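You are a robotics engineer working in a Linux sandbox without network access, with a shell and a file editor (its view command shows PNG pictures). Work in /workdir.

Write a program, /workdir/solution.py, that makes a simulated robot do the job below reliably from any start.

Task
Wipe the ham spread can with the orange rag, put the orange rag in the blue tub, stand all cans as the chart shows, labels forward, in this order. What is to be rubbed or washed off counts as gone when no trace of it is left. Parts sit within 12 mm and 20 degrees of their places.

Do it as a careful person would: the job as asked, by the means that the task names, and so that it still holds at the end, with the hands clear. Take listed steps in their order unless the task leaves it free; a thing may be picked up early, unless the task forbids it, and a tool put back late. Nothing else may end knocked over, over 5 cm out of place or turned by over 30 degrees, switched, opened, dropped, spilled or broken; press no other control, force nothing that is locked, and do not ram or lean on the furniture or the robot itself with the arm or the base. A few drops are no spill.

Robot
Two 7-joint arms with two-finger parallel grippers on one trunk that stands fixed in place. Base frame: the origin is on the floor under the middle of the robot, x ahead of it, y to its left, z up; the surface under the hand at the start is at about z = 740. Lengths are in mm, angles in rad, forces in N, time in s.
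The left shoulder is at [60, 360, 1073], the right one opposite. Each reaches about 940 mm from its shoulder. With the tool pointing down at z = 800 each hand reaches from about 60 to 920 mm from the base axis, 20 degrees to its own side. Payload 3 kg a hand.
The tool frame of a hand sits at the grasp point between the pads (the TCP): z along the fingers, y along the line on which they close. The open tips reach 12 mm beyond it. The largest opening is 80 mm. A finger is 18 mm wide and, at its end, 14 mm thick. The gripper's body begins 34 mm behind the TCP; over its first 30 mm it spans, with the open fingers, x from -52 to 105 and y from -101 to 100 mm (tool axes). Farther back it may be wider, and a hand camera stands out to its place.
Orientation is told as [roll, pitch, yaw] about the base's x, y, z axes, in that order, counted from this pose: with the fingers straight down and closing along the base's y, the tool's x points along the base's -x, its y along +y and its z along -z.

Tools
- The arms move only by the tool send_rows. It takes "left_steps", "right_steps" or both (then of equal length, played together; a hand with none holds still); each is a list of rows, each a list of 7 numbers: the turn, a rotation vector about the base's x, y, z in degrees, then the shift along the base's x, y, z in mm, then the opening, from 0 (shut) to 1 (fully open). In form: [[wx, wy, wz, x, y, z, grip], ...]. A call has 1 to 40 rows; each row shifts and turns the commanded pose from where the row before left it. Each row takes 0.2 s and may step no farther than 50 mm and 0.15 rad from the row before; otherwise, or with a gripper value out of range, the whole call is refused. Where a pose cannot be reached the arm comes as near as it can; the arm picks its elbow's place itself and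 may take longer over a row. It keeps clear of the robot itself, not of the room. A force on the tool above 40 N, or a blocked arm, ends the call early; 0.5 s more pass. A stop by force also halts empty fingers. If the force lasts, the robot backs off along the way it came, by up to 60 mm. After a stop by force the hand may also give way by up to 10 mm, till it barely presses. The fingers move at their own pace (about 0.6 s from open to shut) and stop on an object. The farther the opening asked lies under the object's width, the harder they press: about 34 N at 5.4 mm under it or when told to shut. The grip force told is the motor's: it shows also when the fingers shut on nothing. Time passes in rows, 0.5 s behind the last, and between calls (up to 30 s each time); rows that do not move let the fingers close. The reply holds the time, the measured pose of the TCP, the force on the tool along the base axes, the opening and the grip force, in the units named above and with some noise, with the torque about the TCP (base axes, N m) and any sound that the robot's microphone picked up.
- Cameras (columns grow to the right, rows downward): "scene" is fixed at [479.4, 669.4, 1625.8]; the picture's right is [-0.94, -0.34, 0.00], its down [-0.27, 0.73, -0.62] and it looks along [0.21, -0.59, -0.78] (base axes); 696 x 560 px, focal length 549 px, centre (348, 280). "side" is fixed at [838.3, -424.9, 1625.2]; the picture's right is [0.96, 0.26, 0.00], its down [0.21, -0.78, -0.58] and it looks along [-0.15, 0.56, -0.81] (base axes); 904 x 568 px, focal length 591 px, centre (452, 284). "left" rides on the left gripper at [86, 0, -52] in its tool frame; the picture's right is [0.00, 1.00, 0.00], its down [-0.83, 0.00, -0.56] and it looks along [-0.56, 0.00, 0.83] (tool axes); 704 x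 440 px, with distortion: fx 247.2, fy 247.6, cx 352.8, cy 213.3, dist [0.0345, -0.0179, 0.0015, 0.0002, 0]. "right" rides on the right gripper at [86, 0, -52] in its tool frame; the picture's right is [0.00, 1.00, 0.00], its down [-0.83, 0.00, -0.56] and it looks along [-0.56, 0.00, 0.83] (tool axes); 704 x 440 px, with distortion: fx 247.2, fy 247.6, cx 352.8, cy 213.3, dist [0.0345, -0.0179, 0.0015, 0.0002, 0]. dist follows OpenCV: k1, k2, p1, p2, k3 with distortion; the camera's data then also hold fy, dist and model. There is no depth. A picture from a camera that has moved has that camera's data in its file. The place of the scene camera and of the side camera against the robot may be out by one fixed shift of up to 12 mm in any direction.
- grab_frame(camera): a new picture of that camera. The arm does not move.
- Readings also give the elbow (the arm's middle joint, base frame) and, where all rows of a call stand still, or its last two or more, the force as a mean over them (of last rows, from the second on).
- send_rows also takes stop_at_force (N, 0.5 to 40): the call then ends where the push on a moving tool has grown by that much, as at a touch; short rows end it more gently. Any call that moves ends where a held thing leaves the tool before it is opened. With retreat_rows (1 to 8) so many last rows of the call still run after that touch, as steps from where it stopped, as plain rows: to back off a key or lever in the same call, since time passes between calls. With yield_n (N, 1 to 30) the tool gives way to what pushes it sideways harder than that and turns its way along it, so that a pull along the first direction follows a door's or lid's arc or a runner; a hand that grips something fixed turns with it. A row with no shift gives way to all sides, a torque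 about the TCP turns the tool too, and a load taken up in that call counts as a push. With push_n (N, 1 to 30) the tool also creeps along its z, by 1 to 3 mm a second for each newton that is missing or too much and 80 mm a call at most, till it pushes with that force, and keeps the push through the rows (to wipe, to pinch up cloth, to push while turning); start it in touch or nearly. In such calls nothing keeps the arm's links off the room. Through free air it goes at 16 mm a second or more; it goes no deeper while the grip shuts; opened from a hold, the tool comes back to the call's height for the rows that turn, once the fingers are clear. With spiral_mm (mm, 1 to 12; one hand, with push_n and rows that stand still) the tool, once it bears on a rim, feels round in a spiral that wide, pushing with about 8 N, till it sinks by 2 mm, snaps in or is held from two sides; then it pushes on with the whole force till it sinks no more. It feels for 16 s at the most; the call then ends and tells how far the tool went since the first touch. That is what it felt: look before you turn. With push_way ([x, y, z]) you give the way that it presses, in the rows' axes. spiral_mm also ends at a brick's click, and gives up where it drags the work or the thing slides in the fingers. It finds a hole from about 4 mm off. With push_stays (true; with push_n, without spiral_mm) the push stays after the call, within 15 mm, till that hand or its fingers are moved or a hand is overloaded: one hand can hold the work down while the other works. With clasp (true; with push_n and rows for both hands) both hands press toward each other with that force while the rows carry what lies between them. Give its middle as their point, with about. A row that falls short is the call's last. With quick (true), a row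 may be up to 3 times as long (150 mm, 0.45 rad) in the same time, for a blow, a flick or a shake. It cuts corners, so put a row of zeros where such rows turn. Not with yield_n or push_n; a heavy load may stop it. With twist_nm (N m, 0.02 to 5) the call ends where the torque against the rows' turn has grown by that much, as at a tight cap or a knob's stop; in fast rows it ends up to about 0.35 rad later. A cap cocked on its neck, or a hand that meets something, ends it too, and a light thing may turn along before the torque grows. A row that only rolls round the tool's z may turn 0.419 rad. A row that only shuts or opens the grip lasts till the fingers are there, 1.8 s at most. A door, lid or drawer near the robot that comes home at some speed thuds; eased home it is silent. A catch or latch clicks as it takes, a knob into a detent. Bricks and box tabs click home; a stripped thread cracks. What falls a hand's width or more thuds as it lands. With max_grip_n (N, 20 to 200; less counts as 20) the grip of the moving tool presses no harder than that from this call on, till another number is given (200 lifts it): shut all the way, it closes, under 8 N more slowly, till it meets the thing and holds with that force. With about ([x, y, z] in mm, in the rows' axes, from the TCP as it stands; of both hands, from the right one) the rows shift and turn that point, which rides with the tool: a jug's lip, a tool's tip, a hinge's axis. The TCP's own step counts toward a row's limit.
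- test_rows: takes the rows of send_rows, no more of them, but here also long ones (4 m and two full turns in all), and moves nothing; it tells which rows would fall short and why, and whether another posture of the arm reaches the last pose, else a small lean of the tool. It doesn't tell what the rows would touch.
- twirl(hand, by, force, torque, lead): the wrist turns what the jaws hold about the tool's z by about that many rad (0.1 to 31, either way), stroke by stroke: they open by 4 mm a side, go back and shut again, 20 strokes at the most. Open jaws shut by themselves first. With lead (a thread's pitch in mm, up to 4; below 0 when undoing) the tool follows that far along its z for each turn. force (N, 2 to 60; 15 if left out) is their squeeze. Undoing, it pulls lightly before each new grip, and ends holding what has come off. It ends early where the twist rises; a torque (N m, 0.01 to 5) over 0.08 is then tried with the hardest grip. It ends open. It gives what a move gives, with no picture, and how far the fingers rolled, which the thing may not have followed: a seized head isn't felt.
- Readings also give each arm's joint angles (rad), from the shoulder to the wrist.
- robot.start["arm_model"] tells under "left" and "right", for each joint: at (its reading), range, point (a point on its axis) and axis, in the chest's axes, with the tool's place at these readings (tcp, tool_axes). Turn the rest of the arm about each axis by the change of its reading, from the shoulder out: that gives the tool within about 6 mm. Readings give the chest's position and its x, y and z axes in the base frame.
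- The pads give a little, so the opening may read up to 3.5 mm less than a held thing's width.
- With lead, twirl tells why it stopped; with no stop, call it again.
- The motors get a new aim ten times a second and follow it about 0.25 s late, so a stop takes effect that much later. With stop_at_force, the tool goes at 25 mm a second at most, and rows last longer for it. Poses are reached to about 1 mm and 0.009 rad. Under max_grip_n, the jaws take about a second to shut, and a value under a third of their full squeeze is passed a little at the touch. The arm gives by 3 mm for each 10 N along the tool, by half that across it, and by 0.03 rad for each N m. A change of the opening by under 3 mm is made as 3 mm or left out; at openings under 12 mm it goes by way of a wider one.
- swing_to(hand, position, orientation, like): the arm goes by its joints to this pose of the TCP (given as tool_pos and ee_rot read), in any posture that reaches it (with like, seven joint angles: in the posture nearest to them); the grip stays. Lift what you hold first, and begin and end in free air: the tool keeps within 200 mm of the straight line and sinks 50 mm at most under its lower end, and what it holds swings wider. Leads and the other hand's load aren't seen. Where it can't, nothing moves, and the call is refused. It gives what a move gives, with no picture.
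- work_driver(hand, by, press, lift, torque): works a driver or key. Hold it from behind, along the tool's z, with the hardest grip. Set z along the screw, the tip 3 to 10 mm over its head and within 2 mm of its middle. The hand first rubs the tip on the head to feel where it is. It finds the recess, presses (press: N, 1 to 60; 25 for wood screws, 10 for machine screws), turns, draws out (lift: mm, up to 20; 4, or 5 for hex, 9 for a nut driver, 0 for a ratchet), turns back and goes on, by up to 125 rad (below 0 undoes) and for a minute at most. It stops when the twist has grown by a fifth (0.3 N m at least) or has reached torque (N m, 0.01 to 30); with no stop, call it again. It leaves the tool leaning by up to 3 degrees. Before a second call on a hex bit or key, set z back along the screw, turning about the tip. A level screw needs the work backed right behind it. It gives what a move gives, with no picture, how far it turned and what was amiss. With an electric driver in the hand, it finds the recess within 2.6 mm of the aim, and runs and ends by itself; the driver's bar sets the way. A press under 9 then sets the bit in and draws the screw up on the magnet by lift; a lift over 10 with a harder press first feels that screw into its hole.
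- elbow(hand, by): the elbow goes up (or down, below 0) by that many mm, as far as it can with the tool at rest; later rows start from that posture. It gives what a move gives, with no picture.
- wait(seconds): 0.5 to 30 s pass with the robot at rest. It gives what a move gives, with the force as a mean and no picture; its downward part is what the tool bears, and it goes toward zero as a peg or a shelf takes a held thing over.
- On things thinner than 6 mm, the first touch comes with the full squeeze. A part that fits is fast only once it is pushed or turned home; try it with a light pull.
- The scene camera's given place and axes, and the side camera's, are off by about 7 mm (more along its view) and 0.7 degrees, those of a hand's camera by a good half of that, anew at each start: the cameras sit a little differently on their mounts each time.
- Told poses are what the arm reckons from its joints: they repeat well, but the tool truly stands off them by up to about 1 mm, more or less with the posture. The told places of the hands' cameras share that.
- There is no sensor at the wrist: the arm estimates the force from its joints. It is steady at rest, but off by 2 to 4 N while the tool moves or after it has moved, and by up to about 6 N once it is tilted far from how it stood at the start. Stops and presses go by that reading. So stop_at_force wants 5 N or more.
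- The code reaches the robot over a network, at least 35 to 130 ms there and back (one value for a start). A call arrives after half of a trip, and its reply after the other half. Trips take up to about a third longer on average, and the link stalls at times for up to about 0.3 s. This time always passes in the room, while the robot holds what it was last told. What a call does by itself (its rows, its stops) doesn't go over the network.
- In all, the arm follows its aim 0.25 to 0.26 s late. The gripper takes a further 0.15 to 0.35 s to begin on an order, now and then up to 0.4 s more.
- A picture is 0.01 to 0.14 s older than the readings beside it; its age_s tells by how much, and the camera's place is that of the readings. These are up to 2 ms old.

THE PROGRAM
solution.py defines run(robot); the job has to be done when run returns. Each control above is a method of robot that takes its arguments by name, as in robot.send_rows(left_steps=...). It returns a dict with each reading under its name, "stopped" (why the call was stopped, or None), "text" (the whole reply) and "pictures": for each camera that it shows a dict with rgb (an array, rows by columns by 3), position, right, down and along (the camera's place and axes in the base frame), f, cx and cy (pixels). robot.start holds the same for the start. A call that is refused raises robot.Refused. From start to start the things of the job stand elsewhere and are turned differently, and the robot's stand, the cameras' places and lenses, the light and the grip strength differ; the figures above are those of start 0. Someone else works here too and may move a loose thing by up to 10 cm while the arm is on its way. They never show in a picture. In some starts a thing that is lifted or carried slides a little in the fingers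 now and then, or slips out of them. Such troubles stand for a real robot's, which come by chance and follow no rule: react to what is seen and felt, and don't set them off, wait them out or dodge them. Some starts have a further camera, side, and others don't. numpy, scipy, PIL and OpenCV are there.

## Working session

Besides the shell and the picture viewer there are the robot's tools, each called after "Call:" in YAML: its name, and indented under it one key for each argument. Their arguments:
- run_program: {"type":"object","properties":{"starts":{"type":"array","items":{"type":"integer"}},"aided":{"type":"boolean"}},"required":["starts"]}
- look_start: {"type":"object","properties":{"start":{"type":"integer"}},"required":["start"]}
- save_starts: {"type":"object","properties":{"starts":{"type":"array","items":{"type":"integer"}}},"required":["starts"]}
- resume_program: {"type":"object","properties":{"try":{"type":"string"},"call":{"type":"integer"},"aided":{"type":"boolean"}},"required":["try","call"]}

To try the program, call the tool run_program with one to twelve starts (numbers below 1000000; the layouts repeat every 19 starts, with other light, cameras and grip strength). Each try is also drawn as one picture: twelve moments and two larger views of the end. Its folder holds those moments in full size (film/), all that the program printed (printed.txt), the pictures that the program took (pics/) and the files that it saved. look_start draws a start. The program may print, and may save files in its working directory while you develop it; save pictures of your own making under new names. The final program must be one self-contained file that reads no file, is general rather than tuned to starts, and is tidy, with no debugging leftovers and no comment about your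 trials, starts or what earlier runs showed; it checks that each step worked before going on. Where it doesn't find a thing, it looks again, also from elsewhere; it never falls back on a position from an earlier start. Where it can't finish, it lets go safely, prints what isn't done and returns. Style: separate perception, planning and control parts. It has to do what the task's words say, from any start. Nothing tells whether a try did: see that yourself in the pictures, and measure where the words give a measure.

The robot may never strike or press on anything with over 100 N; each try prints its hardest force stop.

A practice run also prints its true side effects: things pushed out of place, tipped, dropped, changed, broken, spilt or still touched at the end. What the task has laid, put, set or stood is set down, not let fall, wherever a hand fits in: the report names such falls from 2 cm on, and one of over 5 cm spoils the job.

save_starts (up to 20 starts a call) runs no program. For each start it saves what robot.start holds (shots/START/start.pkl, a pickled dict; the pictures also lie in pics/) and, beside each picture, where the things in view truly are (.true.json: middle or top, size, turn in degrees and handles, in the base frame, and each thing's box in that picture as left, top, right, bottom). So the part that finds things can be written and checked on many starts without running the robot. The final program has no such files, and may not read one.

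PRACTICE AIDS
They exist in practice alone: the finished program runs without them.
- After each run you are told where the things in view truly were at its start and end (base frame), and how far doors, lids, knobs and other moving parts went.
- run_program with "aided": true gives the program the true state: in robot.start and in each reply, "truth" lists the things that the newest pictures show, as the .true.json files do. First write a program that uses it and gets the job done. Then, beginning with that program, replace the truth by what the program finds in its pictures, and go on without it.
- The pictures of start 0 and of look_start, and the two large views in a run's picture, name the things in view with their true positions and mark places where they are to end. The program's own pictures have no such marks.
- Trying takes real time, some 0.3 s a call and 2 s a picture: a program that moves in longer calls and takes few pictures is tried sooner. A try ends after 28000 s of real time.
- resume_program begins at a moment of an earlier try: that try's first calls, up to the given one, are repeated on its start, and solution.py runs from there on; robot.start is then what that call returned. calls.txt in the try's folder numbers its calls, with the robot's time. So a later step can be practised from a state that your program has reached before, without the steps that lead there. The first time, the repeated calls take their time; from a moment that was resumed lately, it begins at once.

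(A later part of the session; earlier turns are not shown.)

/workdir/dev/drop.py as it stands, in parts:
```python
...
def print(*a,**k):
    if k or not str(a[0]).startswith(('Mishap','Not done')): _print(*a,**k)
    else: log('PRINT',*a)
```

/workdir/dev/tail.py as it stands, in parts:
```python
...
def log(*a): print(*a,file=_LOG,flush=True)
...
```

```bash
cd /workdir && sed -n 150,250p runs/013_start167/log.txt | cut -c1-230
```

```text
  send left 1 {} 386.4 [716.2, 141.5, 830.4] F [2.4, 0.0, -0.3] gap 62.4 None
  pic 61 left look_at 388.0
  find_again tomato paste can [716.3 142.8 806. ] moved [0.8 1.1 0. ] m 0.91 err [0.3 0.8 0. ] front 0 lean 0.0/0 
MOVE right tomato paste can [ 796.5 -341.1  788. ] L0 -> (0, 1) L0 yaw 110->-29 tilt 0->-0 bank 0 held [ 0.  0. 29.] cpu 0.5
  send right 1 {} 393.0 [450.2, -419.7, 1059.8] F [-0.3, 0.1, -1.9] gap 67.5 None
  pic 62 right look_at 397.0
  find_again tomato paste can [ 796.8 -340.3  788. ] moved [0.3 0.8 0. ] m 0.92 err [-0.2 -0.3  0. ] front -1 lean 0.0/0 
  send right 10 {'stop_at_force': 9.0} 401.1 [797.3, -339.9, 817.3] F [1.4, -1.6, -0.9] gap 67.5 None
  send right 1 {} 402.8 [797.3, -340.0, 817.5] F [0.8, -2.1, -1.9] gap 53.4 None
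  pic 63 right look_at_held 402.8
  fit_held moved [-0.   0.8  0. ] spin -0.3 m 0.92 err [0.4 0.7 0. ] front -1 lean 0.2/0 
  send right 1 {} 410.4 [725.9, 19.0, 939.0] F [-0.5, -0.5, -0.5] gap 54.2 None
DROP 22 32 [725.9, 19.0, 939.0] None []
MISHAP dropped
PRINT Mishap: dropped
  send right 1 {} 411.2 [725.9, 19.0, 939.0] F [-0.5, -0.5, -0.5] gap 54.2 None
  pic 64 right look_at_held 411.2
  fit_held moved [ 1.5 -0.6  1.5] spin 1.2 m 0.05 err [ 1.9  5.4 17. ] front -6 lean 1.8/10 
  pic 65 right look_at_held 419.9
  fit_held moved [-0.  -0.3  1.7] spin -0.0 m 0.02 err [-6.4  0.8 18.3] front -6 lean 0.9/11 
  send right 18 {'stop_at_force': 12.0} 425.6 [608.3, 95.1, 834.6] F [0.8, -0.8, -1.3] gap 54.2 None
  pic 66 right look_at_held 425.6
  fit_held moved [-0.   0.1 -0.1] spin 2.9 m 0.06 err [-5.7  1.3 18.2] front -3 lean 0.6/10 
  send right 8 {'stop_at_force': 5.0} 428.4 [607.9, 94.5, 832.8] F [-0.6, -1.8, -2.2] gap 54.2 stopped in row 3 (right hand): the force on the tool changed by as much as was asked; the commanded pose now lies on the row's line, as
  pic 67 right look_at_held 431.0
  fit_held moved [ 0.  -0.4 -0.1] spin 0.3 m 0.06 err [-5.8  1.6 18.4] front -3 lean 0.9/10 
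  send right 18 {'stop_at_force': 12.0} 436.7 [605.1, 94.5, 834.3] F [-0.6, -0.8, -1.6] gap 54.2 None
  pic 68 right look_at_held 436.7
  fit_held moved [0.4 0.1 1.3] spin 1.1 m 0.10 err [-5.2  1.1 20.2] front -2 lean 0.9/10 
  send right 8 {'stop_at_force': 5.0} 439.5 [604.3, 94.1, 832.9] F [0.0, -1.1, -2.1] gap 54.2 stopped in row 3 (right hand): the force on the tool changed by as much as was asked; the commanded pose now lies on the row's line, as 
  pic 69 right look_at_held 442.1
  fit_held moved [-0.3 -0.4  0.6] spin 1.9 m 0.08 err [-5.7  0.8 20.2] front 0 lean 0.5/10 
  send right 18 {'stop_at_force': 12.0} 447.9 [611.1, 95.2, 833.2] F [0.6, -0.2, -0.8] gap 54.2 None
  pic 70 right look_at_held 447.9
  fit_held moved [-0.4 -0.1 -0.4] spin 0.4 m 0.12 err [-6.   1.5 20.3] front 0 lean 2.0/9 
  send right 8 {'stop_at_force': 5.0} 450.5 [610.6, 94.5, 832.6] F [1.3, -1.5, -1.2] gap 54.2 stopped in row 3 (right hand): the force on the tool changed by as much as was asked; the commanded pose now lies on the row's line, as 
MISHAP the tomato paste can does not go down into its place
PRINT Mishap: the tomato paste can does not go down into its place
  send right 1 {} 452.1 [610.1, 94.0, 832.7] F [0.2, -1.8, 1.8] gap 54.2 None
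  pic 71 right look_at_held 452.1
  fit_held moved [ 0.1 -0.4  1.6] spin 0.6 m 0.10 err [-5.2  0.6 21.5] front 1 lean 0.8/10 
  pic 72 right look_at_held 457.3
  fit_held moved [-0.4 -0.3  2.3] spin -2.6 m 0.12 err [-6.2  1.5 24.1] front -2 lean 2.0/10 
  send right 18 {'stop_at_force': 12.0} 461.2 [631.7, -319.9, 886.9] F [0.5, 0.1, -0.1] gap 53.8 stopped in row 9 (right hand): the force on the tool changed by as much as was asked; the commanded pose now lies on the row's line, 
  pic 73 right look_at_held 462.9
  fit_held moved [-0.3 -0.2  0.6] spin -1.6 m 0.12 err [-6.7  0.1 24.8] front -3 lean 0.9/11 
  send right 18 {'stop_at_force': 12.0} 466.8 [629.6, -320.7, 886.4] F [0.9, -1.5, 2.0] gap 53.8 stopped in row 9 (right hand): the force on the tool changed by as much as was asked; the commanded pose now lies on the row's line, 
  pic 74 right look_at_held 468.5
  fit_held moved [-0.4 -0.2  0.2] spin -1.7 m 0.11 err [-7.2 -0.7 24.9] front -4 lean 0.4/11 
  send right 18 {'stop_at_force': 12.0} 472.4 [634.9, -318.9, 887.6] F [0.8, 0.3, -1.2] gap 53.8 stopped in row 9 (right hand): the force on the tool changed by as much as was asked; the commanded pose now lies on the row's line, 
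MISHAP the tomato paste can does not go down into its place
PRINT Mishap: the tomato paste can does not go down into its place
  send right 1 {} 473.2 [634.5, -319.0, 887.3] F [0.9, -0.9, -0.6] gap 53.8 None
  pic 75 right look_at_held 473.2
  fit_held moved [-0.5 -0.5 -0.1] spin -0.2 m 0.13 err [-7.9 -0.9 24.2] front -4 lean 1.7/11 
  pic 76 right look_at_held 476.0
  fit_held moved [ 0.7  0.7 -0.6] spin -4.2 m 0.15 err [-7.1  2.3 23.7] front -8 lean 0.8/12 
  send right 18 {'stop_at_force': 12.0} 480.1 [629.4, -320.1, 887.4] F [0.9, -1.4, -0.2] gap 53.8 stopped in row 9 (right hand): the force on the tool changed by as much as was asked; the commanded pose now lies on the row's line,
  pic 77 right look_at_held 481.7
  fit_held moved [ 0.6  0.5 -0. ] spin -1.3 m 0.15 err [-6.4  1.8 24.2] front -9 lean 0.1/13 
  send right 18 {'stop_at_force': 12.0} 485.7 [626.7, -320.1, 886.8] F [1.7, -1.7, 0.6] gap 53.8 stopped in row 9 (right hand): the force on the tool changed by as much as was asked; the commanded pose now lies on the row's line, 
  pic 78 right look_at_held 487.4
  fit_held moved [-0.2  0.  -0.2] spin -1.5 m 0.16 err [-7.1  2.3 24.2] front -11 lean 1.4/13 
  send right 18 {'stop_at_force': 12.0} 491.3 [634.0, -321.3, 887.8] F [0.6, -2.2, -0.6] gap 53.8 stopped in row 9 (right hand): the force on the tool changed by as much as was asked; the commanded pose now lies on the row's line,
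MISHAP the tomato paste can does not go down into its place
PRINT Mishap: the tomato paste can does not go down into its place
  send right 27 {'stop_at_force': 6.0} 492.4 [632.9, -320.2, 887.7] F [0.1, -1.7, -1.7] gap 53.8 stopped in row 3 (right hand): the force on the tool changed by as much as was asked; the commanded pose now lies on the row's line, 
  send right 1 {} 493.9 [632.4, -320.0, 887.4] F [0.0, 0.1, -1.9] gap 62.0 None
  text ['heard: thud']
  pic 79 right survey 497.4
  pic 80 right survey 500.0
  pic 81 right survey 503.0
  pic 82 right survey 506.1
  pic 83 right survey 510.7
  pic 84 right survey 514.2
  pic 85 right survey 516.6
  pic 86 right survey 520.2
  pic 87 right survey 522.0
  pic 88 left survey 527.3
  pic 89 left survey 529.7
  pic 90 left survey 532.7
  pic 91 left survey 536.0
  pic 92 left survey 540.8
  pic 93 left survey 544.0
  pic 94 left survey 546.5
  pic 95 left survey 549.9
  pic 96 left survey 551.6
  find_tub (array([605., -75.]), 0.0)
  find_stray None
  find_stray cream corn can [ 637.7 -301.1  770.5] axis [-0.01, -1.0, 0.0] m 0.68
  find_cans 11 4:[ 808.4 -257.6  788. ]-178/0.93 4:[741.3 313.9 788. ]-173/0.91 2:[716.3 142.  806. ]-177/0.89 5:[658.7 324.4 788. ]153/0.88 2:[722.8 -16.4 806. ]-179/0.88 3:[ 714.5 -329.5  788. ]-107/0.87 3:[668.8 407.9 788. ]-15
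  pic 97 left close_look 584.6
  find_stray None
  find_stray None
  find_cans 10 4:[741.3 313.9 788. ]-173/0.91 2:[716.3 142.  806. ]-177/0.89 5:[658.7 324.4 788. ]153/0.88 2:[722.8 -16.4 806. ]-179/0.88 4:[ 808.4 -257.   788. ]-178/0.84 3:[ 715.3 -329.5  788. ]-109/0.83 3:[668.8 407.9 788. ]-15
  rag_in_tub ((array([607.4, -76.7, 760. ]), 1899), np.float64(0.0))
MOVE left chicken loaf can [658.7 324.4 788. ] L0 -> (1, 0) L0 yaw -60->-30 tilt 0->-0 bank 0 held [ 0.  0. 24.] cpu 1.3
  send left 1 {} 615.7 [624.3, -212.4, 892.3] F [2.8, -0.7, 1.0] gap 67.5 None
  pic 98 left look_at 619.8
  find_again chicken loaf can [659.  324.9 788. ] moved [0.4 0.5 0. ] m 0.95 err [1.  0.9 0. ] front 1 lean 0.0/0 
  send left 10 {'stop_at_force': 9.0} 623.9 [659.8, 325.2, 811.9] F [1.8, 0.3, -0.3] gap 67.5 None
```

```bash
cd /workdir && cat dev/lib.py dev/show.py && python3 dev/show.py runs/013_start167/pics.pkl "[63,64,66,73]" 2 1
```

```text
import glob,pickle,sys,time
sys.path.insert(0,'/workdir/dev')
from show import sheet
for f in sorted(glob.glob('/workdir/src/*.py')): exec(compile(open(f).read(),f,'exec'))
np.set_printoptions(precision=2,suppress=True,linewidth=160)
def mkview(p,mounts):
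    if p['rgb'] is None: p['rgb']=cv2.imdecode(p['png'],1)
    h=p['cam']; s=p['state']
    v=View(p,h,(np.array(s[h+'_tool_pos']),Rotation.from_euler('xyz',s[h+'_ee_rot']).as_matrix()@TOOL_DOWN),s[h+'_finger_gap'],mounts[h]); v.tag=p['tag']; v.rgb=p['rgb']; v.truth=p.get('truth'); return v
def loadrun(d,cal=True,idx=None):
    import os
    P=[p for p in pickle.load(open(d+'/pics.pkl','rb')) if p['cam'] in HANDS]
    if idx is not None: P=[P[i] for i in idx]
    mounts={h:np.zeros(6) for h in HANDS}
    V=[mkview(p,mounts) for p in P]
    if cal:
        if os.path.exists(d+'/mounts.npy') and cal!='fresh':
            m=np.load(d+'/mounts.npy'); mounts['left'][:]=m[0]; mounts['right'][:]=m[1]
        else:
            t=time.time(); n=calibrate([v for v in V if v.tag in('start','survey')],mounts); print('cal',n,round(time.time()-t,1),[np.r_[m[:3],np.degrees(m[3:])] for m in mounts.values()])
            np.save(d+'/mounts.npy',np.array([mounts['left'],mounts['right']]))
        for v in V: v.refresh()
    return V,mounts
def frompics(d,tags):
    import json,os
    P=[]
    for f in sorted(glob.glob(d+'/pics/*_left.json')+glob.glob(d+'/pics/*_right.json')):
        p=json.load(open(f)); h=f.split('_')[-1][:-5]; p['rgb']=cv2.imread(f[:-4]+'png')[...,::-1].copy(); p['cam']=h
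        C=np.stack([p['right'],p['down'],p['along']],1); M=np.array([[0,1,0],[-0.8271,0,-0.5621],[-0.5621,0,0.8271]]).T
        R=Rotation.from_matrix(C@M.T).as_matrix(); tcp=np.array(p['position'])-R@[86,0,-52]
        p['state']={h+'_tool_pos':tcp,h+'_ee_rot':Rotation.from_matrix(R@TOOL_DOWN).as_euler('xyz'),h+'_finger_gap':80}; p['tag']=tags(len(P)); P.append(p)
    pickle.dump(P,open(d+'/pics.pkl','wb'))
def things(V,name=None):
    out=[]
    for v in V:
        t=v.truth; t=(t['things'] if isinstance(t,dict) else t) or []
        for x in t:
            if (name is None or name in x['name']) and not any(x['name']==o['name'] and np.allclose(x.get('centre',0),o.get('centre',0),atol=5) for o in out): out.append(x)
    return out
def truecans(V): return [Can.standing([*x['centre'][:2],x['centre'][2]-44],x['yaw']-90,KINDS.index(x['name'][:-4])) for x in things(V,' can')]
import pickle,sys,numpy as np,cv2
def sheet(ims,cols,out='/workdir/dev/v.png',labels=None,scale=1):
    h=max(i.shape[0] for i in ims); w=max(i.shape[1] for i in ims)
    rows=-(-len(ims)//cols); m=np.zeros((rows*h,cols*w,3),np.uint8)
    for k,i in enumerate(ims):
        i=np.ascontiguousarray(i).copy()
        if i.ndim==2: i=np.dstack([i]*3)
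        if labels is not None: cv2.putText(i,str(labels[k]),(3,16),0,0.55,(255,0,255),2)
        m[k//cols*h:k//cols*h+i.shape[0],k%cols*w:k%cols*w+i.shape[1]]=i
    if scale!=1: m=cv2.resize(m,None,fx=scale,fy=scale,interpolation=cv2.INTER_AREA if scale<1 else cv2.INTER_CUBIC)
    cv2.imwrite(out,m[...,::-1])
if __name__=='__main__':
    P=pickle.load(open(sys.argv[1],'rb')); idx=eval(sys.argv[2]) if len(sys.argv)>2 else range(len(P))
    sheet([P[i]['rgb'] if P[i]['rgb'] is not None else cv2.imdecode(P[i]['png'],1) for i in idx],int(sys.argv[3]) if len(sys.argv)>3 else 2,labels=[f"{i} {P[i].get('tag','')}" for i in idx],scale=float(sys.argv[4]) if len(sys.argv)>4 else 1)
```

View /workdir/dev/v.png

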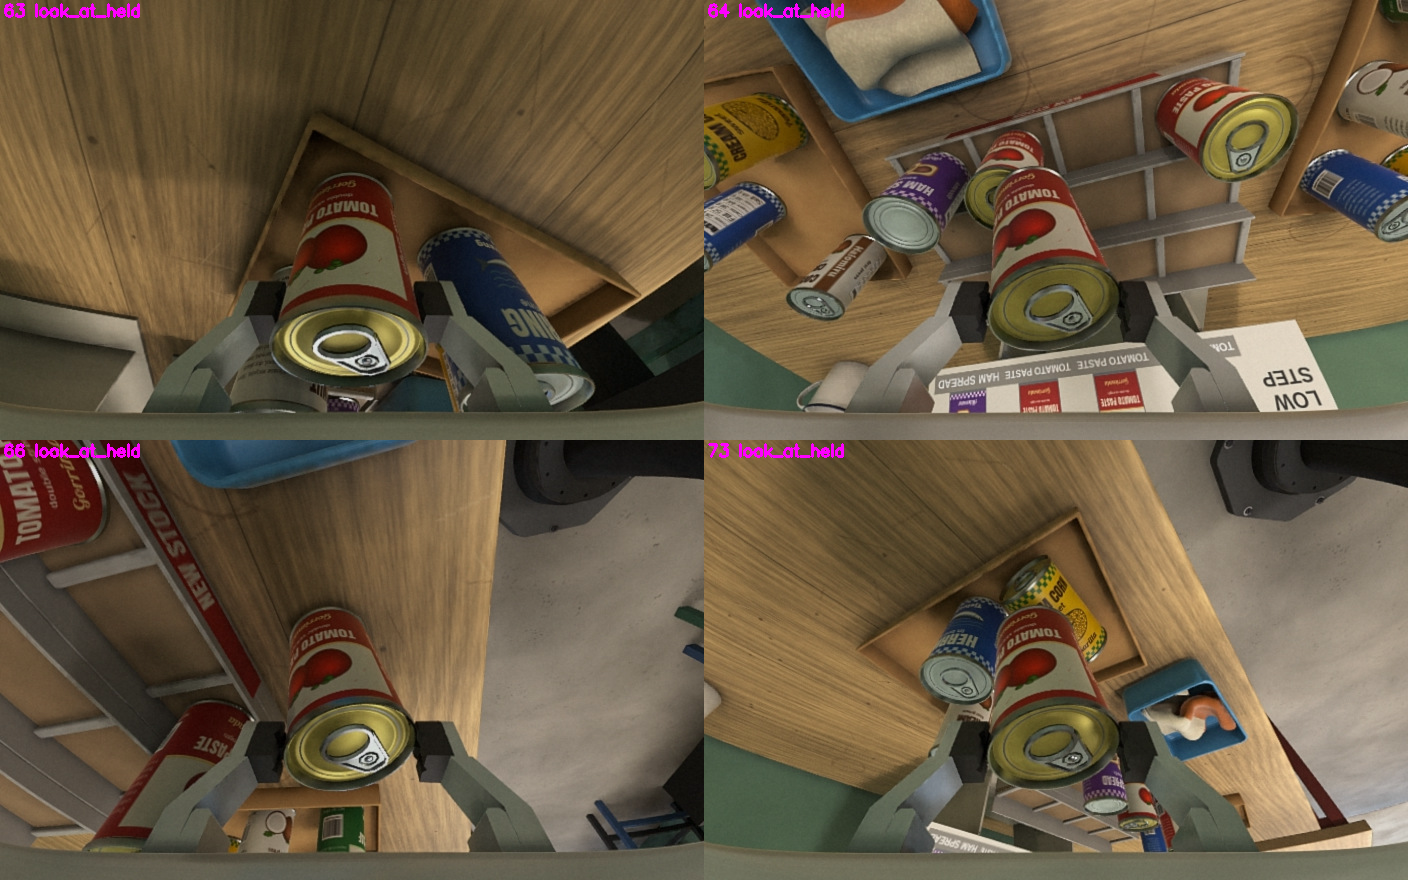

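```bash
cd /workdir && cat dev/tr.py; for s in 160 161; do echo == $s; python3 dev/tr.py runs/013_start$s 2>&1 | cut -c1-150 | head -70; done
```

```text
# changes of the true state from picture to picture, for things that are not in the hand
import pickle,sys,numpy as np
P=pickle.load(open(sys.argv[1]+'/pics.pkl','rb')); known=[]
lo,hi=(int(sys.argv[2]),int(sys.argv[3])) if len(sys.argv)>3 else (14,999)
for i,p in enumerate(P):
    t=p['truth']; t=(t['things'] if isinstance(t,dict) else t) or []
    for x in t:
        if 'centre' not in x: continue
        c=np.array(x['centre']); tcp=np.array(p['state'][p['cam']+'_tool_pos'])
        if p['tag'] in('look_at_held',) and np.linalg.norm(c-tcp)<60: continue
        if not any(k['name']==x['name'] and np.linalg.norm(c-k['centre'])<3 and abs((k.get('yaw',0)-x.get('yaw',0)+180)%360-180)<6 for k in known):
            known.append(x)
            if lo<=i<=hi and not (p['tag']=='place' and np.linalg.norm((c-tcp)[:2])<30): print(i,p['tag'],x['name'],c,x.get('yaw'),x.get('tilt'))
== 160
14 study_chart can chart [ 1.078e+03 -1.000e+00  9.230e+02] -82.0 0
16 peer_at orange rag [713. -91. 965.] None None
17 peer_at orange rag [712. -88. 965.] None None
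18 peer_at orange rag [ 719. -136.  965.] None None
19 lay_rag_in_tub orange rag [604. -55. 759.] None None
26 look_at tomato paste can [731.  -1. 806.] -87.0 0
31 look_at ham spread can [734. -80. 806.] -87.0 0
34 survey tomato paste can [719. 159. 806.] -86.0 0
56 look_at tomato paste can [723. 157. 806.] -87.0 0
57 look_at enamel mug [1107. -494.  780.] -107.0 0
61 look_at tomato paste can [728.  78. 806.] -87.0 0
64 survey coconut cream can [770. 303. 788.] -82.0 0
64 survey chicken loaf can [792. 227. 800.] 69.0 151
88 look_at herring can [790.  82. 828.] -86.0 0
93 look_at herring can [798. -78. 828.] -88.0 0
96 survey herring can [827. 136. 857.] -111.0 4
119 look_at herring can [700. 387. 788.] -140.0 0
124 look_at herring can [795.   2. 828.] -85.0 0
127 survey cream corn can [861. 319. 788.] -10.0 0
150 look_at cream corn can [851. 162. 850.] -87.0 0
155 look_at coconut cream can [863. -75. 850.] -87.0 0
160 look_at cream corn can [851. 165. 850.] -87.0 0
160 look_at cream corn can [854.  84. 850.] -86.0 0
165 look_at coconut cream can [859.   4. 850.] -87.0 0
188 look_at chicken loaf can [777. 334. 771.] 31.0 90
193 look_at chicken loaf can [ 661. -213.  788.] -149.0 0
198 look_at chicken loaf can [788. 159. 828.] -87.0 0
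== 161
14 study_chart can chart [1061. -116.  923.] -94.0 0
16 peer_at orange rag [ 684. -103.  965.] None None
18 peer_at orange rag [585.  41. 966.] None None
19 lay_rag_in_tub orange rag [606. -96. 765.] None None
26 look_at tomato paste can [720.  32. 806.] -91.0 0
31 look_at ham spread can [ 717. -126.  806.] -91.0 0
34 survey tomato paste can [676. 172. 788.] -88.0 90
34 survey chicken loaf can [692. 226. 788.] -130.0 0
58 look_at tomato paste can [600. 104. 784.] 42.0 0
63 look_at tomato paste can [719. -47. 806.] -90.0 0
66 survey tomato paste can [724. 105. 806.] -90.0 0
88 look_at tomato paste can [721. 112. 806.] -90.0 0
93 look_at chicken loaf can [785. 111. 828.] -91.0 0
96 survey herring can [ 696. -260.  788.] -33.0 0
118 look_at herring can [ 781. -127.  828.] -91.0 0
123 look_at herring can [784.  31. 828.] -92.0 0
126 survey herring can [846. 217. 788.] -130.0 0
148 look_at herring can [603. 102. 784.] 166.0 0
153 look_at herring can [783. -48. 828.] -91.0 0
158 look_at coconut cream can [ 845. -129.  850.] -91.0 0
163 look_at cream corn can [849. 110. 850.] -90.0 0
168 look_at cream corn can [849.  30. 850.] -91.0 0
173 look_at coconut cream can [602. 103. 784.] -111.0 0
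178 look_at coconut cream can [846. -49. 850.] -91.0 0
```

```bash
cd /workdir && python3 - <<'E'
import re,glob,numpy as np
for f in sorted(glob.glob('runs/01[0-3]*/log.txt')):
    out=[]; n=0; left=0
    for i,l in enumerate(open(f)):
        if 'left the tool' in l and 'send' in l: left+=1
        m=re.search(r'fit_held moved \[(.*?)\] spin (\S+) m (\S+)(?: err \[(.*?)\])?',l)
        if m:
            n+=1; mv=np.array(m[1].split(),float); er=np.array(m[4].split(),float) if m[4] else np.zeros(3)
            if (np.linalg.norm(mv)>3 or np.linalg.norm(er)>3.5) and len(out)<3: out.append(f"{i}:{mv}/{m[3]}/{er}")
    print(f[5:-8],n,left,*out)
E
sed -n '/DROP/,$p' runs/013_start164/log.txt | grep -nE "DROP|MISHAP|rag_in_tub|find_tub|find_rag|find_stray" | head -20 | cut -c1-160
```

```text
010_start115 39 0
010_start116 36 0 222:[0.6 0.1 0.2]/0.64/[1.5 3.4 1.1] 225:[ 0.5  0.2 -0.2]/0.62/[1.9 3.4 1.9] 256:[-0.1  0.4  1.6]/0.95/[1.5 3.  1.4]
010_start118 39 0
010_start119 39 0
010_start122 37 1
010_start123 42 0 215:[-1.2 -0.3  0. ]/0.59/[-2.9 -0.5  4. ] 217:[ 1.7  1.3 -2.7]/0.81/[-1.4 -0.5  1.4]
010_start124 39 0
010_start126 42 0
010_start127 36 0
010_start129 39 0
010_start130 39 0
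010_start131 37 1
011_start120 20 2 346:[ 1.4 -2.6  0. ]/0.09/[ 1.4 -3.3 -0. ]
011_start132 27 0
011_start133 31 0
011_start136 26 1
011_start140 37 0
011_start144 4 0
011_start147 37 0 167:[ 2.3 -3.9  0. ]/0.91/[0.7 0.  0. ]
011_start153 31 0
012_start160 32 0 124:[0.5 1.3 2.7]/0.94/[1.4 0.3 1.4] 212:[ 0.8 -0.9 34.7]/0.72/[ 2.3 -0.8 34.4] 217:[-0.3  0.2 -0.9]/0.64/[ 2.1 -0.6 33.4]
012_start161 37 0
012_start162 1021 0 358:[ 0.1 -0.4 -1.3]/0.00/[ 0.6 -2.1 -6.1]
012_start163 76 0 139:[ 2.4  6.7 25.1]/0.59/[ 3.2  8.5 25.7] 141:[-0.  -0.4 -0.1]/0.43/[ 7.7 21.9 14.5] 144:[-0.4 -1.6 -0.6]/0.38/[ 6.6 19.3 12.6]
013_start160 49 0 462:[ 1.4 -0.2 -0. ]/0.00/[ 3.4  0.2 -2.1]
013_start161 49 0
013_start163 72 0 280:[ 0.5  0.7 -1.1]/0.00/[ 2.5  2.7 -1.1] 285:[ 0.4 -0.3  0.1]/0.00/[ 0.8 -0.3 -3.9] 335:[ 0.9  0.9 -2.1]/0.00/[ 1.4  1.2 -3.1]
013_start164 28 1 233:[ 0.3  1.4 -4.9]/0.90/[ 0.2  0.1 -0. ]
013_start165 50 1 123:[ 0.2  0.1 -0. ]/0.35/[0.7 1.1 4. ] 125:[ 1.5 -0.  -3.3]/0.94/[ 0.3 -0.1  1.1]
013_start166 73 0 358:[-1.4 -0.5  0. ]/0.63/[-4.5 -2.4  4. ] 427:[ 0.7 -1.   0. ]/0.63/[ 1.  -3.9  4. ] 429:[ 1.1  0.9 -0.7]/0.78/[-2.2 -2.3  3. ]
013_start167 56 0 166:[ 1.5 -0.6  1.5]/0.05/[ 1.9  5.4 17. ] 168:[-0.  -0.3  1.7]/0.02/[-6.4  0.8 18.3] 171:[-0.   0.1 -0.1]/0.06/[-5.7  1.3 18.2]
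013_start168 61 0
1:DROP 9 20 [703.3, 246.1, 933.4] None []
2:MISHAP dropped
25:  find_tub (array([612.5, -55. ]), 0.0)
26:  find_stray tomato paste can [689.3 296.7 876.1] axis [0.0, -0.0, 1.0] m 0.90
28:  rag_in_tub ((array([614.2, -55.5, 760. ]), 1836), np.float64(0.0))
32:  find_stray_again tomato paste can [689.9 295.6 873.7] moved [ 0.6 -1.2 -2.4] axis [-0.01, -0.02, 1.0] m 0.89 err [ 0.9 -0.4 -2.3] front 1 lean 1.1/0 
72:DROP 27 35 [609.0, 96.4, 920.6] None []
73:MISHAP dropped
95:  find_tub (array([610., -75.]), 0.0)
96:  find_stray tomato paste can [632.8  49.7 765.2] axis [0.58, -0.81, -0.06] m 0.84
98:  rag_in_tub ((array([611.9, -75.2, 760. ]), 1839), np.float64(0.0))
118:  find_stray_again tomato paste can [633.3  47.9 766.2] moved [ 0.5 -1.9  1. ] axis [0.57, -0.82, 0.02] m 0.90 err [ 1.3 -1.1 -0.8] front -86 lean 89.1/90 
131:  find_stray_again tomato paste can [611.3  98.2 766.2] moved [ 2.3  1.2 -0.8] axis [-0.51, 0.86, 0.01] m 0.93 err [ 0.3  0.2 -0.8] front -87 lean 89.5/90 
135:  find_stray_again tomato paste can [611.3  98.4 766.9] moved [0.1 0.2 0.6] axis [-0.51, 0.86, 0.01] m 0.86 err [ 0.3  0.4 -0.1] front -87 lean 89.5/90 
175:MISHAP stopped in row 6 (right hand): the held thing left the tool; the commanded pose is now the measured one
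197:  find_tub (array([610. , -77.5]), 0.0)
199:  rag_in_tub ((array([610.9, -77.6, 760. ]), 1960), np.float64(0.0))
208:DROP 15 24 [716.7, 40.1, 933.3] None []
209:MISHAP dropped
234:  find_tub (array([ 587.5, -100. ]), -6.0)
```

```bash
cd /workdir && sed -n '226,240p;318,365p' runs/013_start164/log.txt | grep -v "survey" | cut -c1-200; python3 dev/tr.py runs/013_start164 115 160 | cut -c1-120; grep -n "pic .* survey" runs/013_start164/log.txt | awk -F: '$1>298 && $1<325' | head -20 | tr '\n' ' '
```

```text
  send right 1 {} 548.3 [623.4, 72.1, 833.7] F [-1.1, 0.1, -2.6] gap 70.0 None
  pic 93 right look_at 554.8
  find_stray_again tomato paste can [611.3  98.4 766.9] moved [0.1 0.2 0.6] axis [-0.51, 0.86, 0.01] m 0.86 err [ 0.3  0.4 -0.1] front -87 lean 89.5/90 
  send right 10 {'stop_at_force': 9.0} 559.2 [595.3, 123.7, 774.9] F [-0.6, 0.2, 0.3] gap 70.0 None
  send right 1 {} 560.8 [595.4, 123.7, 775.2] F [-0.3, 0.4, 0.4] gap 52.8 None
  pic 94 right look_at_held 560.8
  fit_held moved [ 0.1 -0.2 -0.3] spin -0.8 m 0.86 err [ 0.  -0.1 -0.5] front -88 lean 89.7/90 
  pic 95 right look_at_held 567.1
  fit_held moved [ 0.3  1.4 -4.9] spin 0.8 m 0.90 err [ 0.2  0.1 -0. ] front 0 lean 0.1/1 
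  send right 18 {'stop_at_force': 12.0} 572.7 [697.7, -305.1, 848.5] F [2.5, -1.5, -1.5] gap 52.8 None
  pic 96 right look_at_held 572.7
  fit_held moved [-0.3 -0.7  0. ] spin -0.9 m 0.91 err [1.  0.5 0.4] front -0 lean 0.4/1 
  send right 8 {'stop_at_force': 5.0} 576.3 [697.9, -304.8, 823.6] F [0.0, -1.3, 1.1] gap 52.8 stopped in row 8 (right hand): the force on the tool changed by as much as was asked; the commanded pose 
  send right 1 {} 577.4 [697.9, -304.8, 823.6] F [0.1, -1.6, 0.9] gap 61.8 None
  pic 97 right look_at 579.0
  find_tub (array([ 587.5, -100. ]), -6.0)
  find_stray tomato paste can [ 561.6 -139.   789.7] axis [0.52, 0.67, -0.53] m 0.86
  find_cans 12 4:[721.  318.7 788. ]-139/0.90 4:[ 885.  -266.1  788. ]172/0.88 2:[723.3  -2.3 806. ]-178/0.88 2:[716.2 155.8 806. ]-177/0.87 5:[646.6 281.9 788. ]-173/0.86 3:[ 780.8 -321.4  788. ]-118
  rag_in_tub ((array([588.6, -98.7, 760. ]), 1908), np.float64(60.0))
  send left 1 {} 800.6 [708.7, 166.6, 959.9] F [-0.9, 0.3, 0.2] gap 59.2 None
MISHAP the rag is out of reach
PRINT Mishap: the rag is out of reach
  swing_to left 0.326 -> 0.003 [ 0.4  0.2 -0.7] None
  find_tub (array([ 587.5, -100. ]), -6.0)
  find_stray tomato paste can [ 561.5 -139.3  789.8] axis [0.52, 0.67, -0.53] m 0.86
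  find_cans 12 4:[720.8 318.5 788. ]-138/0.90 5:[646.5 281.8 788. ]-173/0.88 2:[716.1 155.7 806. ]-177/0.87 2:[723.5  -2.6 806. ]-178/0.87 4:[ 885.  -266.4  788. ]172/0.87 3:[ 780.9 -321.5  788. ]-117
  rag_in_tub ((array([ 588.8, -100.3,  760. ]), 1969), np.float64(72.0))
  send left 1 {} 875.9 [450.1, 419.9, 1059.8] F [-0.6, 0.5, 0.5] gap 59.2 None
MISHAP the rag is out of reach
PRINT Mishap: the rag is out of reach
125 survey orange rag [601. -84. 759.] None None
125 survey tomato paste can [ 561. -139.  790.] -37.0 122
125 survey blue tub [ 586. -100.  760.] -96.0 0
306:  pic 125 right survey 720.5 307:  pic 126 right survey 722.7 308:  pic 127 right survey 725.6 309:  pic 128 right survey 728.6 310:  pic 129 right survey 733.6 311:  pic 130 right survey 737.0 313:  pic 131 right survey 740.5 315:  pic 132 right survey 745.7 316:  pic 133 right survey 748.1 318:  pic 134 left survey 754.6 319:  pic 135 left survey 757.1 320:  pic 136 left survey 759.7 321:  pic 137 left survey 762.9 322:  pic 138 left survey 768.1 323:  pic 139 left survey 771.7 324:  pic 140 left survey 773.9 
```

```bash
cd /workdir && cat dev/t9.py dev/t10.py dev/ed.py; ls dev/cases | tr '\n' ' '; sed -n '478,560p' runs/013_start167/log.txt | grep -vE "survey|send|pic " | cut -c1-200 | head -30
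```

```text
# full find_cans on surveys with strays -> cases for the planner
exec(open('/workdir/dev/t8.py').read().split("if __name__")[0])
os.makedirs('/workdir/dev/cases',exist_ok=True)
for a in sys.argv[1:]:
    pre,s,*only=a.split(':'); d,G=surveys(s,pre); sc=scene_of(d); last=None
    V,_=loadrun(d,idx=G[0]); sc.cans=truecans(V); sc.trays=find_trays(sc); spots=[c.foot for c in sc.cans]; rag=np.r_[things(V,'orange rag')[0]['centre'][:2],740.]
    for gi,g in enumerate(G):
        if gi==0 or only and str(gi) not in only: continue
        V,_=loadrun(d,idx=g); T=truth_of(V)
        mk=lambda x:Can(np.array(x['centre']),turn_z(x['yaw']-90),KINDS.index(x['name'][:-4]))
        up=[x for x in T if x['tilt']<2 and (x['centre'][2]<790 or sc.cell_of(mk(x)))]; st=[x for x in T if x not in up]
        if last is not None and all(any(np.linalg.norm(np.subtract(x['centre'],o['centre']))<15 for o in last) for x in st) or not st: continue
        last=st; t=time.time(); sc.cans=[]; cans=find_cans(V,sc); t=time.time()-t; out=[]
        for x in T:
            c=min(cans,key=lambda c:distance(c.centre,np.array(x['centre']))); e=distance(c.centre,np.array(x['centre']))
            if e>20: out.append(f"MISSED {x['name'][:7]} {x['centre']} {x['tilt']}")
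            elif x in st or e>4 or c.name!=x['name'] or c.kind<0 or c.lean>2 or abs(wrap(c.front-x['yaw']+90))>5: out.append(f"{'' if x in st else 'ODD '}{x['name'][:7]}/{c.kind} e{e:.1f} L{c.lean:.0f}/{x['tilt']} m{c.match:.2f}")
        out+=[f"FALSE {c.kind} {c.centre} L{c.lean:.0f} m{c.match:.2f}" for c in cans if all(distance(c.centre,np.array(x['centre']))>20 for x in T)]
        print(a,gi,f'{t:.0f}s',len(T),'|'.join(out),flush=True)
        pickle.dump(dict(d=d,cans=[astuple(c) for c in cans],trays=[(f.origin,f.heading,h) for f,h in sc.trays],spots=[rag]+spots),open(f'/workdir/dev/cases/{pre}_{s}_{gi}.pkl','wb'))
# rescue planning on saved cases: each stray on its own
exec(open('/workdir/dev/t8.py').read().split("if __name__")[0])
seen=[]
def load(f):
    C=pickle.load(open(f,'rb')); sc=scene_of(C['d']); sc.cans=[Can(*c) for c in C['cans']]; sc.trays=[(Frame(o,h),s) for o,h,s in C['trays']]; sc.bare_spots=list(C['spots'])
    sc.stocked={sc.cell_of(c) for c in sc.cans}-{None}; return sc
if __name__=='__main__':
 for f in sorted(sum((glob.glob(f'/workdir/dev/cases/*{a}*.pkl') for a in sys.argv[1:]),[])):
  for i,c in enumerate(load(f).cans):
    sc=load(f); can=sc.cans[i]
    if sc.stands_firm(can) or any(distance(can.centre,o)<12 for o in seen): continue
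    seen.append(can.centre); sc.cans=[o for o in sc.cans if o is can or sc.stands_firm(o)]; out=[]; t=time.time(); c0=can
    while len(out)<6:
        mv=Planner(sc).rescue_move(can)
        if mv is None: out.append('STUCK'); break
        e=resting_pose(mv.hand,mv.held,mv.goal); sc.take(mv.can); sc.put(mv.goal)
        if mv.can is can:
            out.append(f'{type(mv).__name__[0]}{mv.hand[0]} t{mv.pick.tilt:.0f}>{e.tilt:.0f} b{mv.pick.bank:.0f} L{mv.goal.lean:.0f}'); can=mv.goal
            if can.upright: break
        else: out.append('clear')
    print(f[-13:-4],c0.centre.round(),'st',sc.stand.local(c0.centre)[:2].round(),'axis',c0.axes[:,2],f'tub {sc.off_tub(c0.centre):.0f} {time.time()-t:.0f}s','|'.join(out),flush=True)
def sub(f,a,b,n=1):
    f='/workdir/src/'+f if '/' not in f else f
    s=open(f).read(); assert s.count(a)>=1,(f,a); open(f,'w').write(s.replace(a,b) if n==0 else s.replace(a,b,n))
def between(f,start,end,new):
    f='/workdir/src/'+f if '/' not in f else f
    s=open(f).read(); i=s.index(start); j=s.index(end,i) if end else len(s); open(f,'w').write(s[:i]+new+s[j:])
011_120_5.pkl 011_120_6.pkl 011_132_2.pkl 011_132_3.pkl 011_132_4.pkl 011_132_5.pkl 011_132_6.pkl 011_133_1.pkl 011_133_2.pkl 011_133_3.pkl 011_133_5.pkl 011_133_6.pkl 011_136_2.pkl 011_136_3.pkl 011_136_6.pkl 011_140_2.pkl 011_140_3.pkl 011_140_7.pkl 011_144_1.pkl 011_147_1.pkl 011_147_3.pkl 011_147_4.pkl 011_147_5.pkl 011_147_7.pkl 011_153_2.pkl 011_153_3.pkl 011_153_4.pkl 011_153_6.pkl 011_153_7.pkl 012_160_1.pkl 012_160_2.pkl 012_161_1.pkl 012_161_3.pkl 012_162_1.pkl 012_162_4.pkl 012_162_5.pkl 012_163_1.pkl 012_163_5.pkl MOVE None cpu 0.0
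MISHAP no can that is still wanted can be seen and reached
PRINT Mishap: no can that is still wanted can be seen and reached
  find_tub (array([605., -75.]), 0.0)
  find_stray None
  find_stray None
  find_stray None
  find_cans 9 5:[779.6 144.1 828. ]-177/0.90 2:[716.2 141.9 806. ]-178/0.88 2:[722.8 -16.3 806. ]-179/0.88 4:[852.4 -90.6 850. ]-179/0.87 3:[782.8  65.5 828. ]-177/0.83 3:[790.6 -92.9 828. ]-177/0.80 
  find_stray None
  find_stray None
  find_stray None
  find_cans 9 5:[779.6 144.1 828. ]-177/0.90 2:[716.2 141.9 806. ]-178/0.88 2:[722.8 -16.3 806. ]-179/0.88 4:[852.4 -90.6 850. ]-179/0.87 3:[782.8  65.5 828. ]-177/0.83 3:[790.6 -92.9 828. ]-177/0.80 
  rag_in_tub ((array([607. , -76.1, 760. ]), 1921), np.float64(0.0))
MOVE None cpu 0.0
MISHAP no can that is still wanted can be seen and reached
PRINT Mishap: no can that is still wanted can be seen and reached
  swing_to left 0.412 -> 0.002 [ 0.1 -0.3 -0.5] None
  find_tub (array([605., -75.]), 0.0)
  find_stray None
  find_stray None
  find_stray None
  find_cans 10 5:[779.8 144.5 828. ]-176/0.92 2:[716.2 142.  806. ]-177/0.90 2:[722.8 -16.2 806. ]-179/0.89 4:[852.3 -90.7 850. ]-179/0.87 3:[790.5 -93.1 828. ]-178/0.84 3:[782.9  65.2 828. ]-177/0.82
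  find_stray None
  find_stray None
  find_stray None
  find_cans 10 5:[779.8 144.5 828. ]-176/0.92 2:[716.2 142.  806. ]-177/0.90 2:[722.8 -16.2 806. ]-179/0.89 4:[852.3 -90.7 850. ]-179/0.87 3:[790.5 -93.1 828. ]-178/0.84 3:[782.9  65.2 828. ]-177/0.82
  rag_in_tub ((array([607.5, -77.3, 760. ]), 1931), np.float64(0.0))
MOVE None cpu 0.0
MISHAP no can that is still wanted can be seen and reached
PRINT Mishap: no can that is still wanted can be seen and reached
```

```bash
cd /workdir && python3 dev/tr.py runs/013_start167 66 200 | cut -c1-120; grep -nE "^(DROP|MOVE)|find_cans" runs/013_start167/log.txt | sed -n '8,24p' | cut -c1-420
```

```text
72 look_at_held cream corn can [ 643. -301.  771.] 180.0 90
79 survey cream corn can [ 638. -300.  771.] 180.0 90
79 survey tomato paste can [ 138. -375.   27.] 82.0 90
80 survey tomato paste can [ 135. -395.   27.] 82.0 90
102 look_at chicken loaf can [779. 144. 828.] -87.0 0
107 look_at herring can [790. -92. 828.] -87.0 0
110 survey herring can [642. 325. 780.] -89.0 77
133 look_at herring can [782.  65. 828.] -87.0 0
138 look_at cream corn can [844. 146. 850.] -87.0 0
141 survey coconut cream can [ 901. -102.  854.] -73.0 117
145 survey can chart [1037.   23.  923.] -87.0 0
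165 look_at cream corn can [608.  96. 784.] -87.0 0
170 look_at cream corn can [846.  67. 850.] -87.0 0
175 look_at coconut cream can [608.  96. 784.] -92.0 0
179 look_at_held coconut cream can [ 908. -100.  852.] -78.0 110
179 look_at_held can chart [1042.   23.  923.] -86.0 0
180 look_at_held coconut cream can [ 929. -103.  842.] -75.0 114
180 look_at_held can chart [1061.   26.  923.] -82.0 0
181 look_at coconut cream can [852. -90. 850.] -87.0 0
136:MOVE left tomato paste can [607.8  96.2 784. ] L0 -> (0, 0) L0 yaw -105->-31 tilt 0->0 bank 0 held [ 0.  0. 24.] cpu 1.5
153:MOVE right tomato paste can [ 796.5 -341.1  788. ] L0 -> (0, 1) L0 yaw 110->-29 tilt 0->-0 bank 0 held [ 0.  0. 29.] cpu 0.5
162:DROP 22 32 [725.9, 19.0, 939.0] None []
240:  find_cans 11 4:[ 808.4 -257.6  788. ]-178/0.93 4:[741.3 313.9 788. ]-173/0.91 2:[716.3 142.  806. ]-177/0.89 5:[658.7 324.4 788. ]153/0.88 2:[722.8 -16.4 806. ]-179/0.88 3:[ 714.5 -329.5  788. ]-107/0.87 3:[668.8 407.9 788. ]-152/0.83 3:[823.4 305.  788. ]130/0.81 0:[726.6 -95.5 806. ]-177/0.81 1:[833.4 388.1 788. ]-76/0.78 1:[ 637.7 -301.1  770.5]179/0.68L90
244:  find_cans 10 4:[741.3 313.9 788. ]-173/0.91 2:[716.3 142.  806. ]-177/0.89 5:[658.7 324.4 788. ]153/0.88 2:[722.8 -16.4 806. ]-179/0.88 4:[ 808.4 -257.   788. ]-178/0.84 3:[ 715.3 -329.5  788. ]-109/0.83 3:[668.8 407.9 788. ]-152/0.83 3:[823.4 305.  788. ]130/0.81 1:[833.4 388.1 788. ]-76/0.78 0:[726.7 -94.9 806. ]-177/0.78
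246:MOVE left chicken loaf can [658.7 324.4 788. ] L0 -> (1, 0) L0 yaw -60->-30 tilt 0->-0 bank 0 held [ 0.  0. 24.] cpu 1.3
263:MOVE right herring can [ 715.3 -329.5  788. ] L0 -> (1, 3) L0 yaw 90->22 tilt 0->-0 bank 0 held [ 0.  0. 24.] cpu 1.0
280:MOVE left herring can [668.8 407.9 788. ] L0 -> (1, 1) L0 yaw -40->-66 tilt 0->-0 bank 0 held [ 0.  0. 24.] cpu 0.7
290:DROP 15 24 [771.0, 102.5, 955.0] None []
318:  find_cans 9 4:[ 808.5 -257.5  788. ]-178/0.95 4:[743.6 315.6 788. ]-172/0.92 5:[779.6 144.3 828. ]-176/0.90 2:[716.2 142.  806. ]-177/0.89 2:[722.7 -16.3 806. ]-179/0.88 3:[790.3 -93.  828. ]-177/0.84 0:[726.2 -96.  806. ]-178/0.81 3:[823.2 305.  788. ]130/0.79 1:[833.2 388.2 788. ]-76/0.77
323:  find_cans 9 4:[ 808.5 -257.5  788. ]-178/0.95 4:[743.6 315.6 788. ]-172/0.92 5:[779.7 144.7 828. ]-176/0.92 2:[716.3 142.2 806. ]-178/0.89 2:[722.7 -16.3 806. ]-179/0.88 3:[790.3 -93.  828. ]-177/0.84 0:[726.2 -96.  806. ]-178/0.81 3:[823.2 305.  788. ]130/0.79 1:[833.2 388.2 788. ]-76/0.77
325:MOVE left herring can [823.2 305.  788. ] L0 -> (1, 1) L0 yaw -135->-82 tilt 0->-0 bank 0 held [ 0.  0. 24.] cpu 0.5
341:MOVE left cream corn can [833.2 388.2 788. ] L0 -> (2, 0) L0 yaw 65->-36 tilt 12->12 bank 0 held [ 5.   0.  23.5] cpu 0.8
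358:MOVE right coconut cream can [ 808.5 -257.5  788. ] L0 -> (2, 3) L0 yaw 40->40 tilt 22->22 bank 0 held [ 9.   0.  22.3] cpu 0.5
368:DROP 12 19 [853.3, -91.0, 977.4] None []
397:  find_cans 10 4:[743.5 315.4 788. ]-172/0.92 5:[779.8 144.2 828. ]-176/0.90 2:[723.1 -16.4 806. ]-179/0.90 2:[716.2 141.8 806. ]-177/0.89 3:[790.6 -93.  828. ]-177/0.87 0:[726.7 -95.7 806. ]-177/0.83 3:[783.1  65.  828. ]-178/0.83 1:[843.6 147.1 850. ]-177/0.73 1:[ 637.6 -301.   770.6]179/0.69L90 -1:[ 855.7 -102.4  850. ]0/0.00
404:  find_cans 9 4:[743.5 315.4 788. ]-172/0.92 5:[779.8 144.2 828. ]-176/0.90 2:[723.1 -16.4 806. ]-179/0.90 2:[716.2 141.8 806. ]-177/0.89 3:[789.8 -92.7 828. ]-176/0.83 3:[783.1  65.  828. ]-178/0.83 0:[726.2 -95.8 806. ]-179/0.80 1:[843.6 147.1 850. ]-177/0.73 1:[ 637.6 -301.   770.6]179/0.69L90
```

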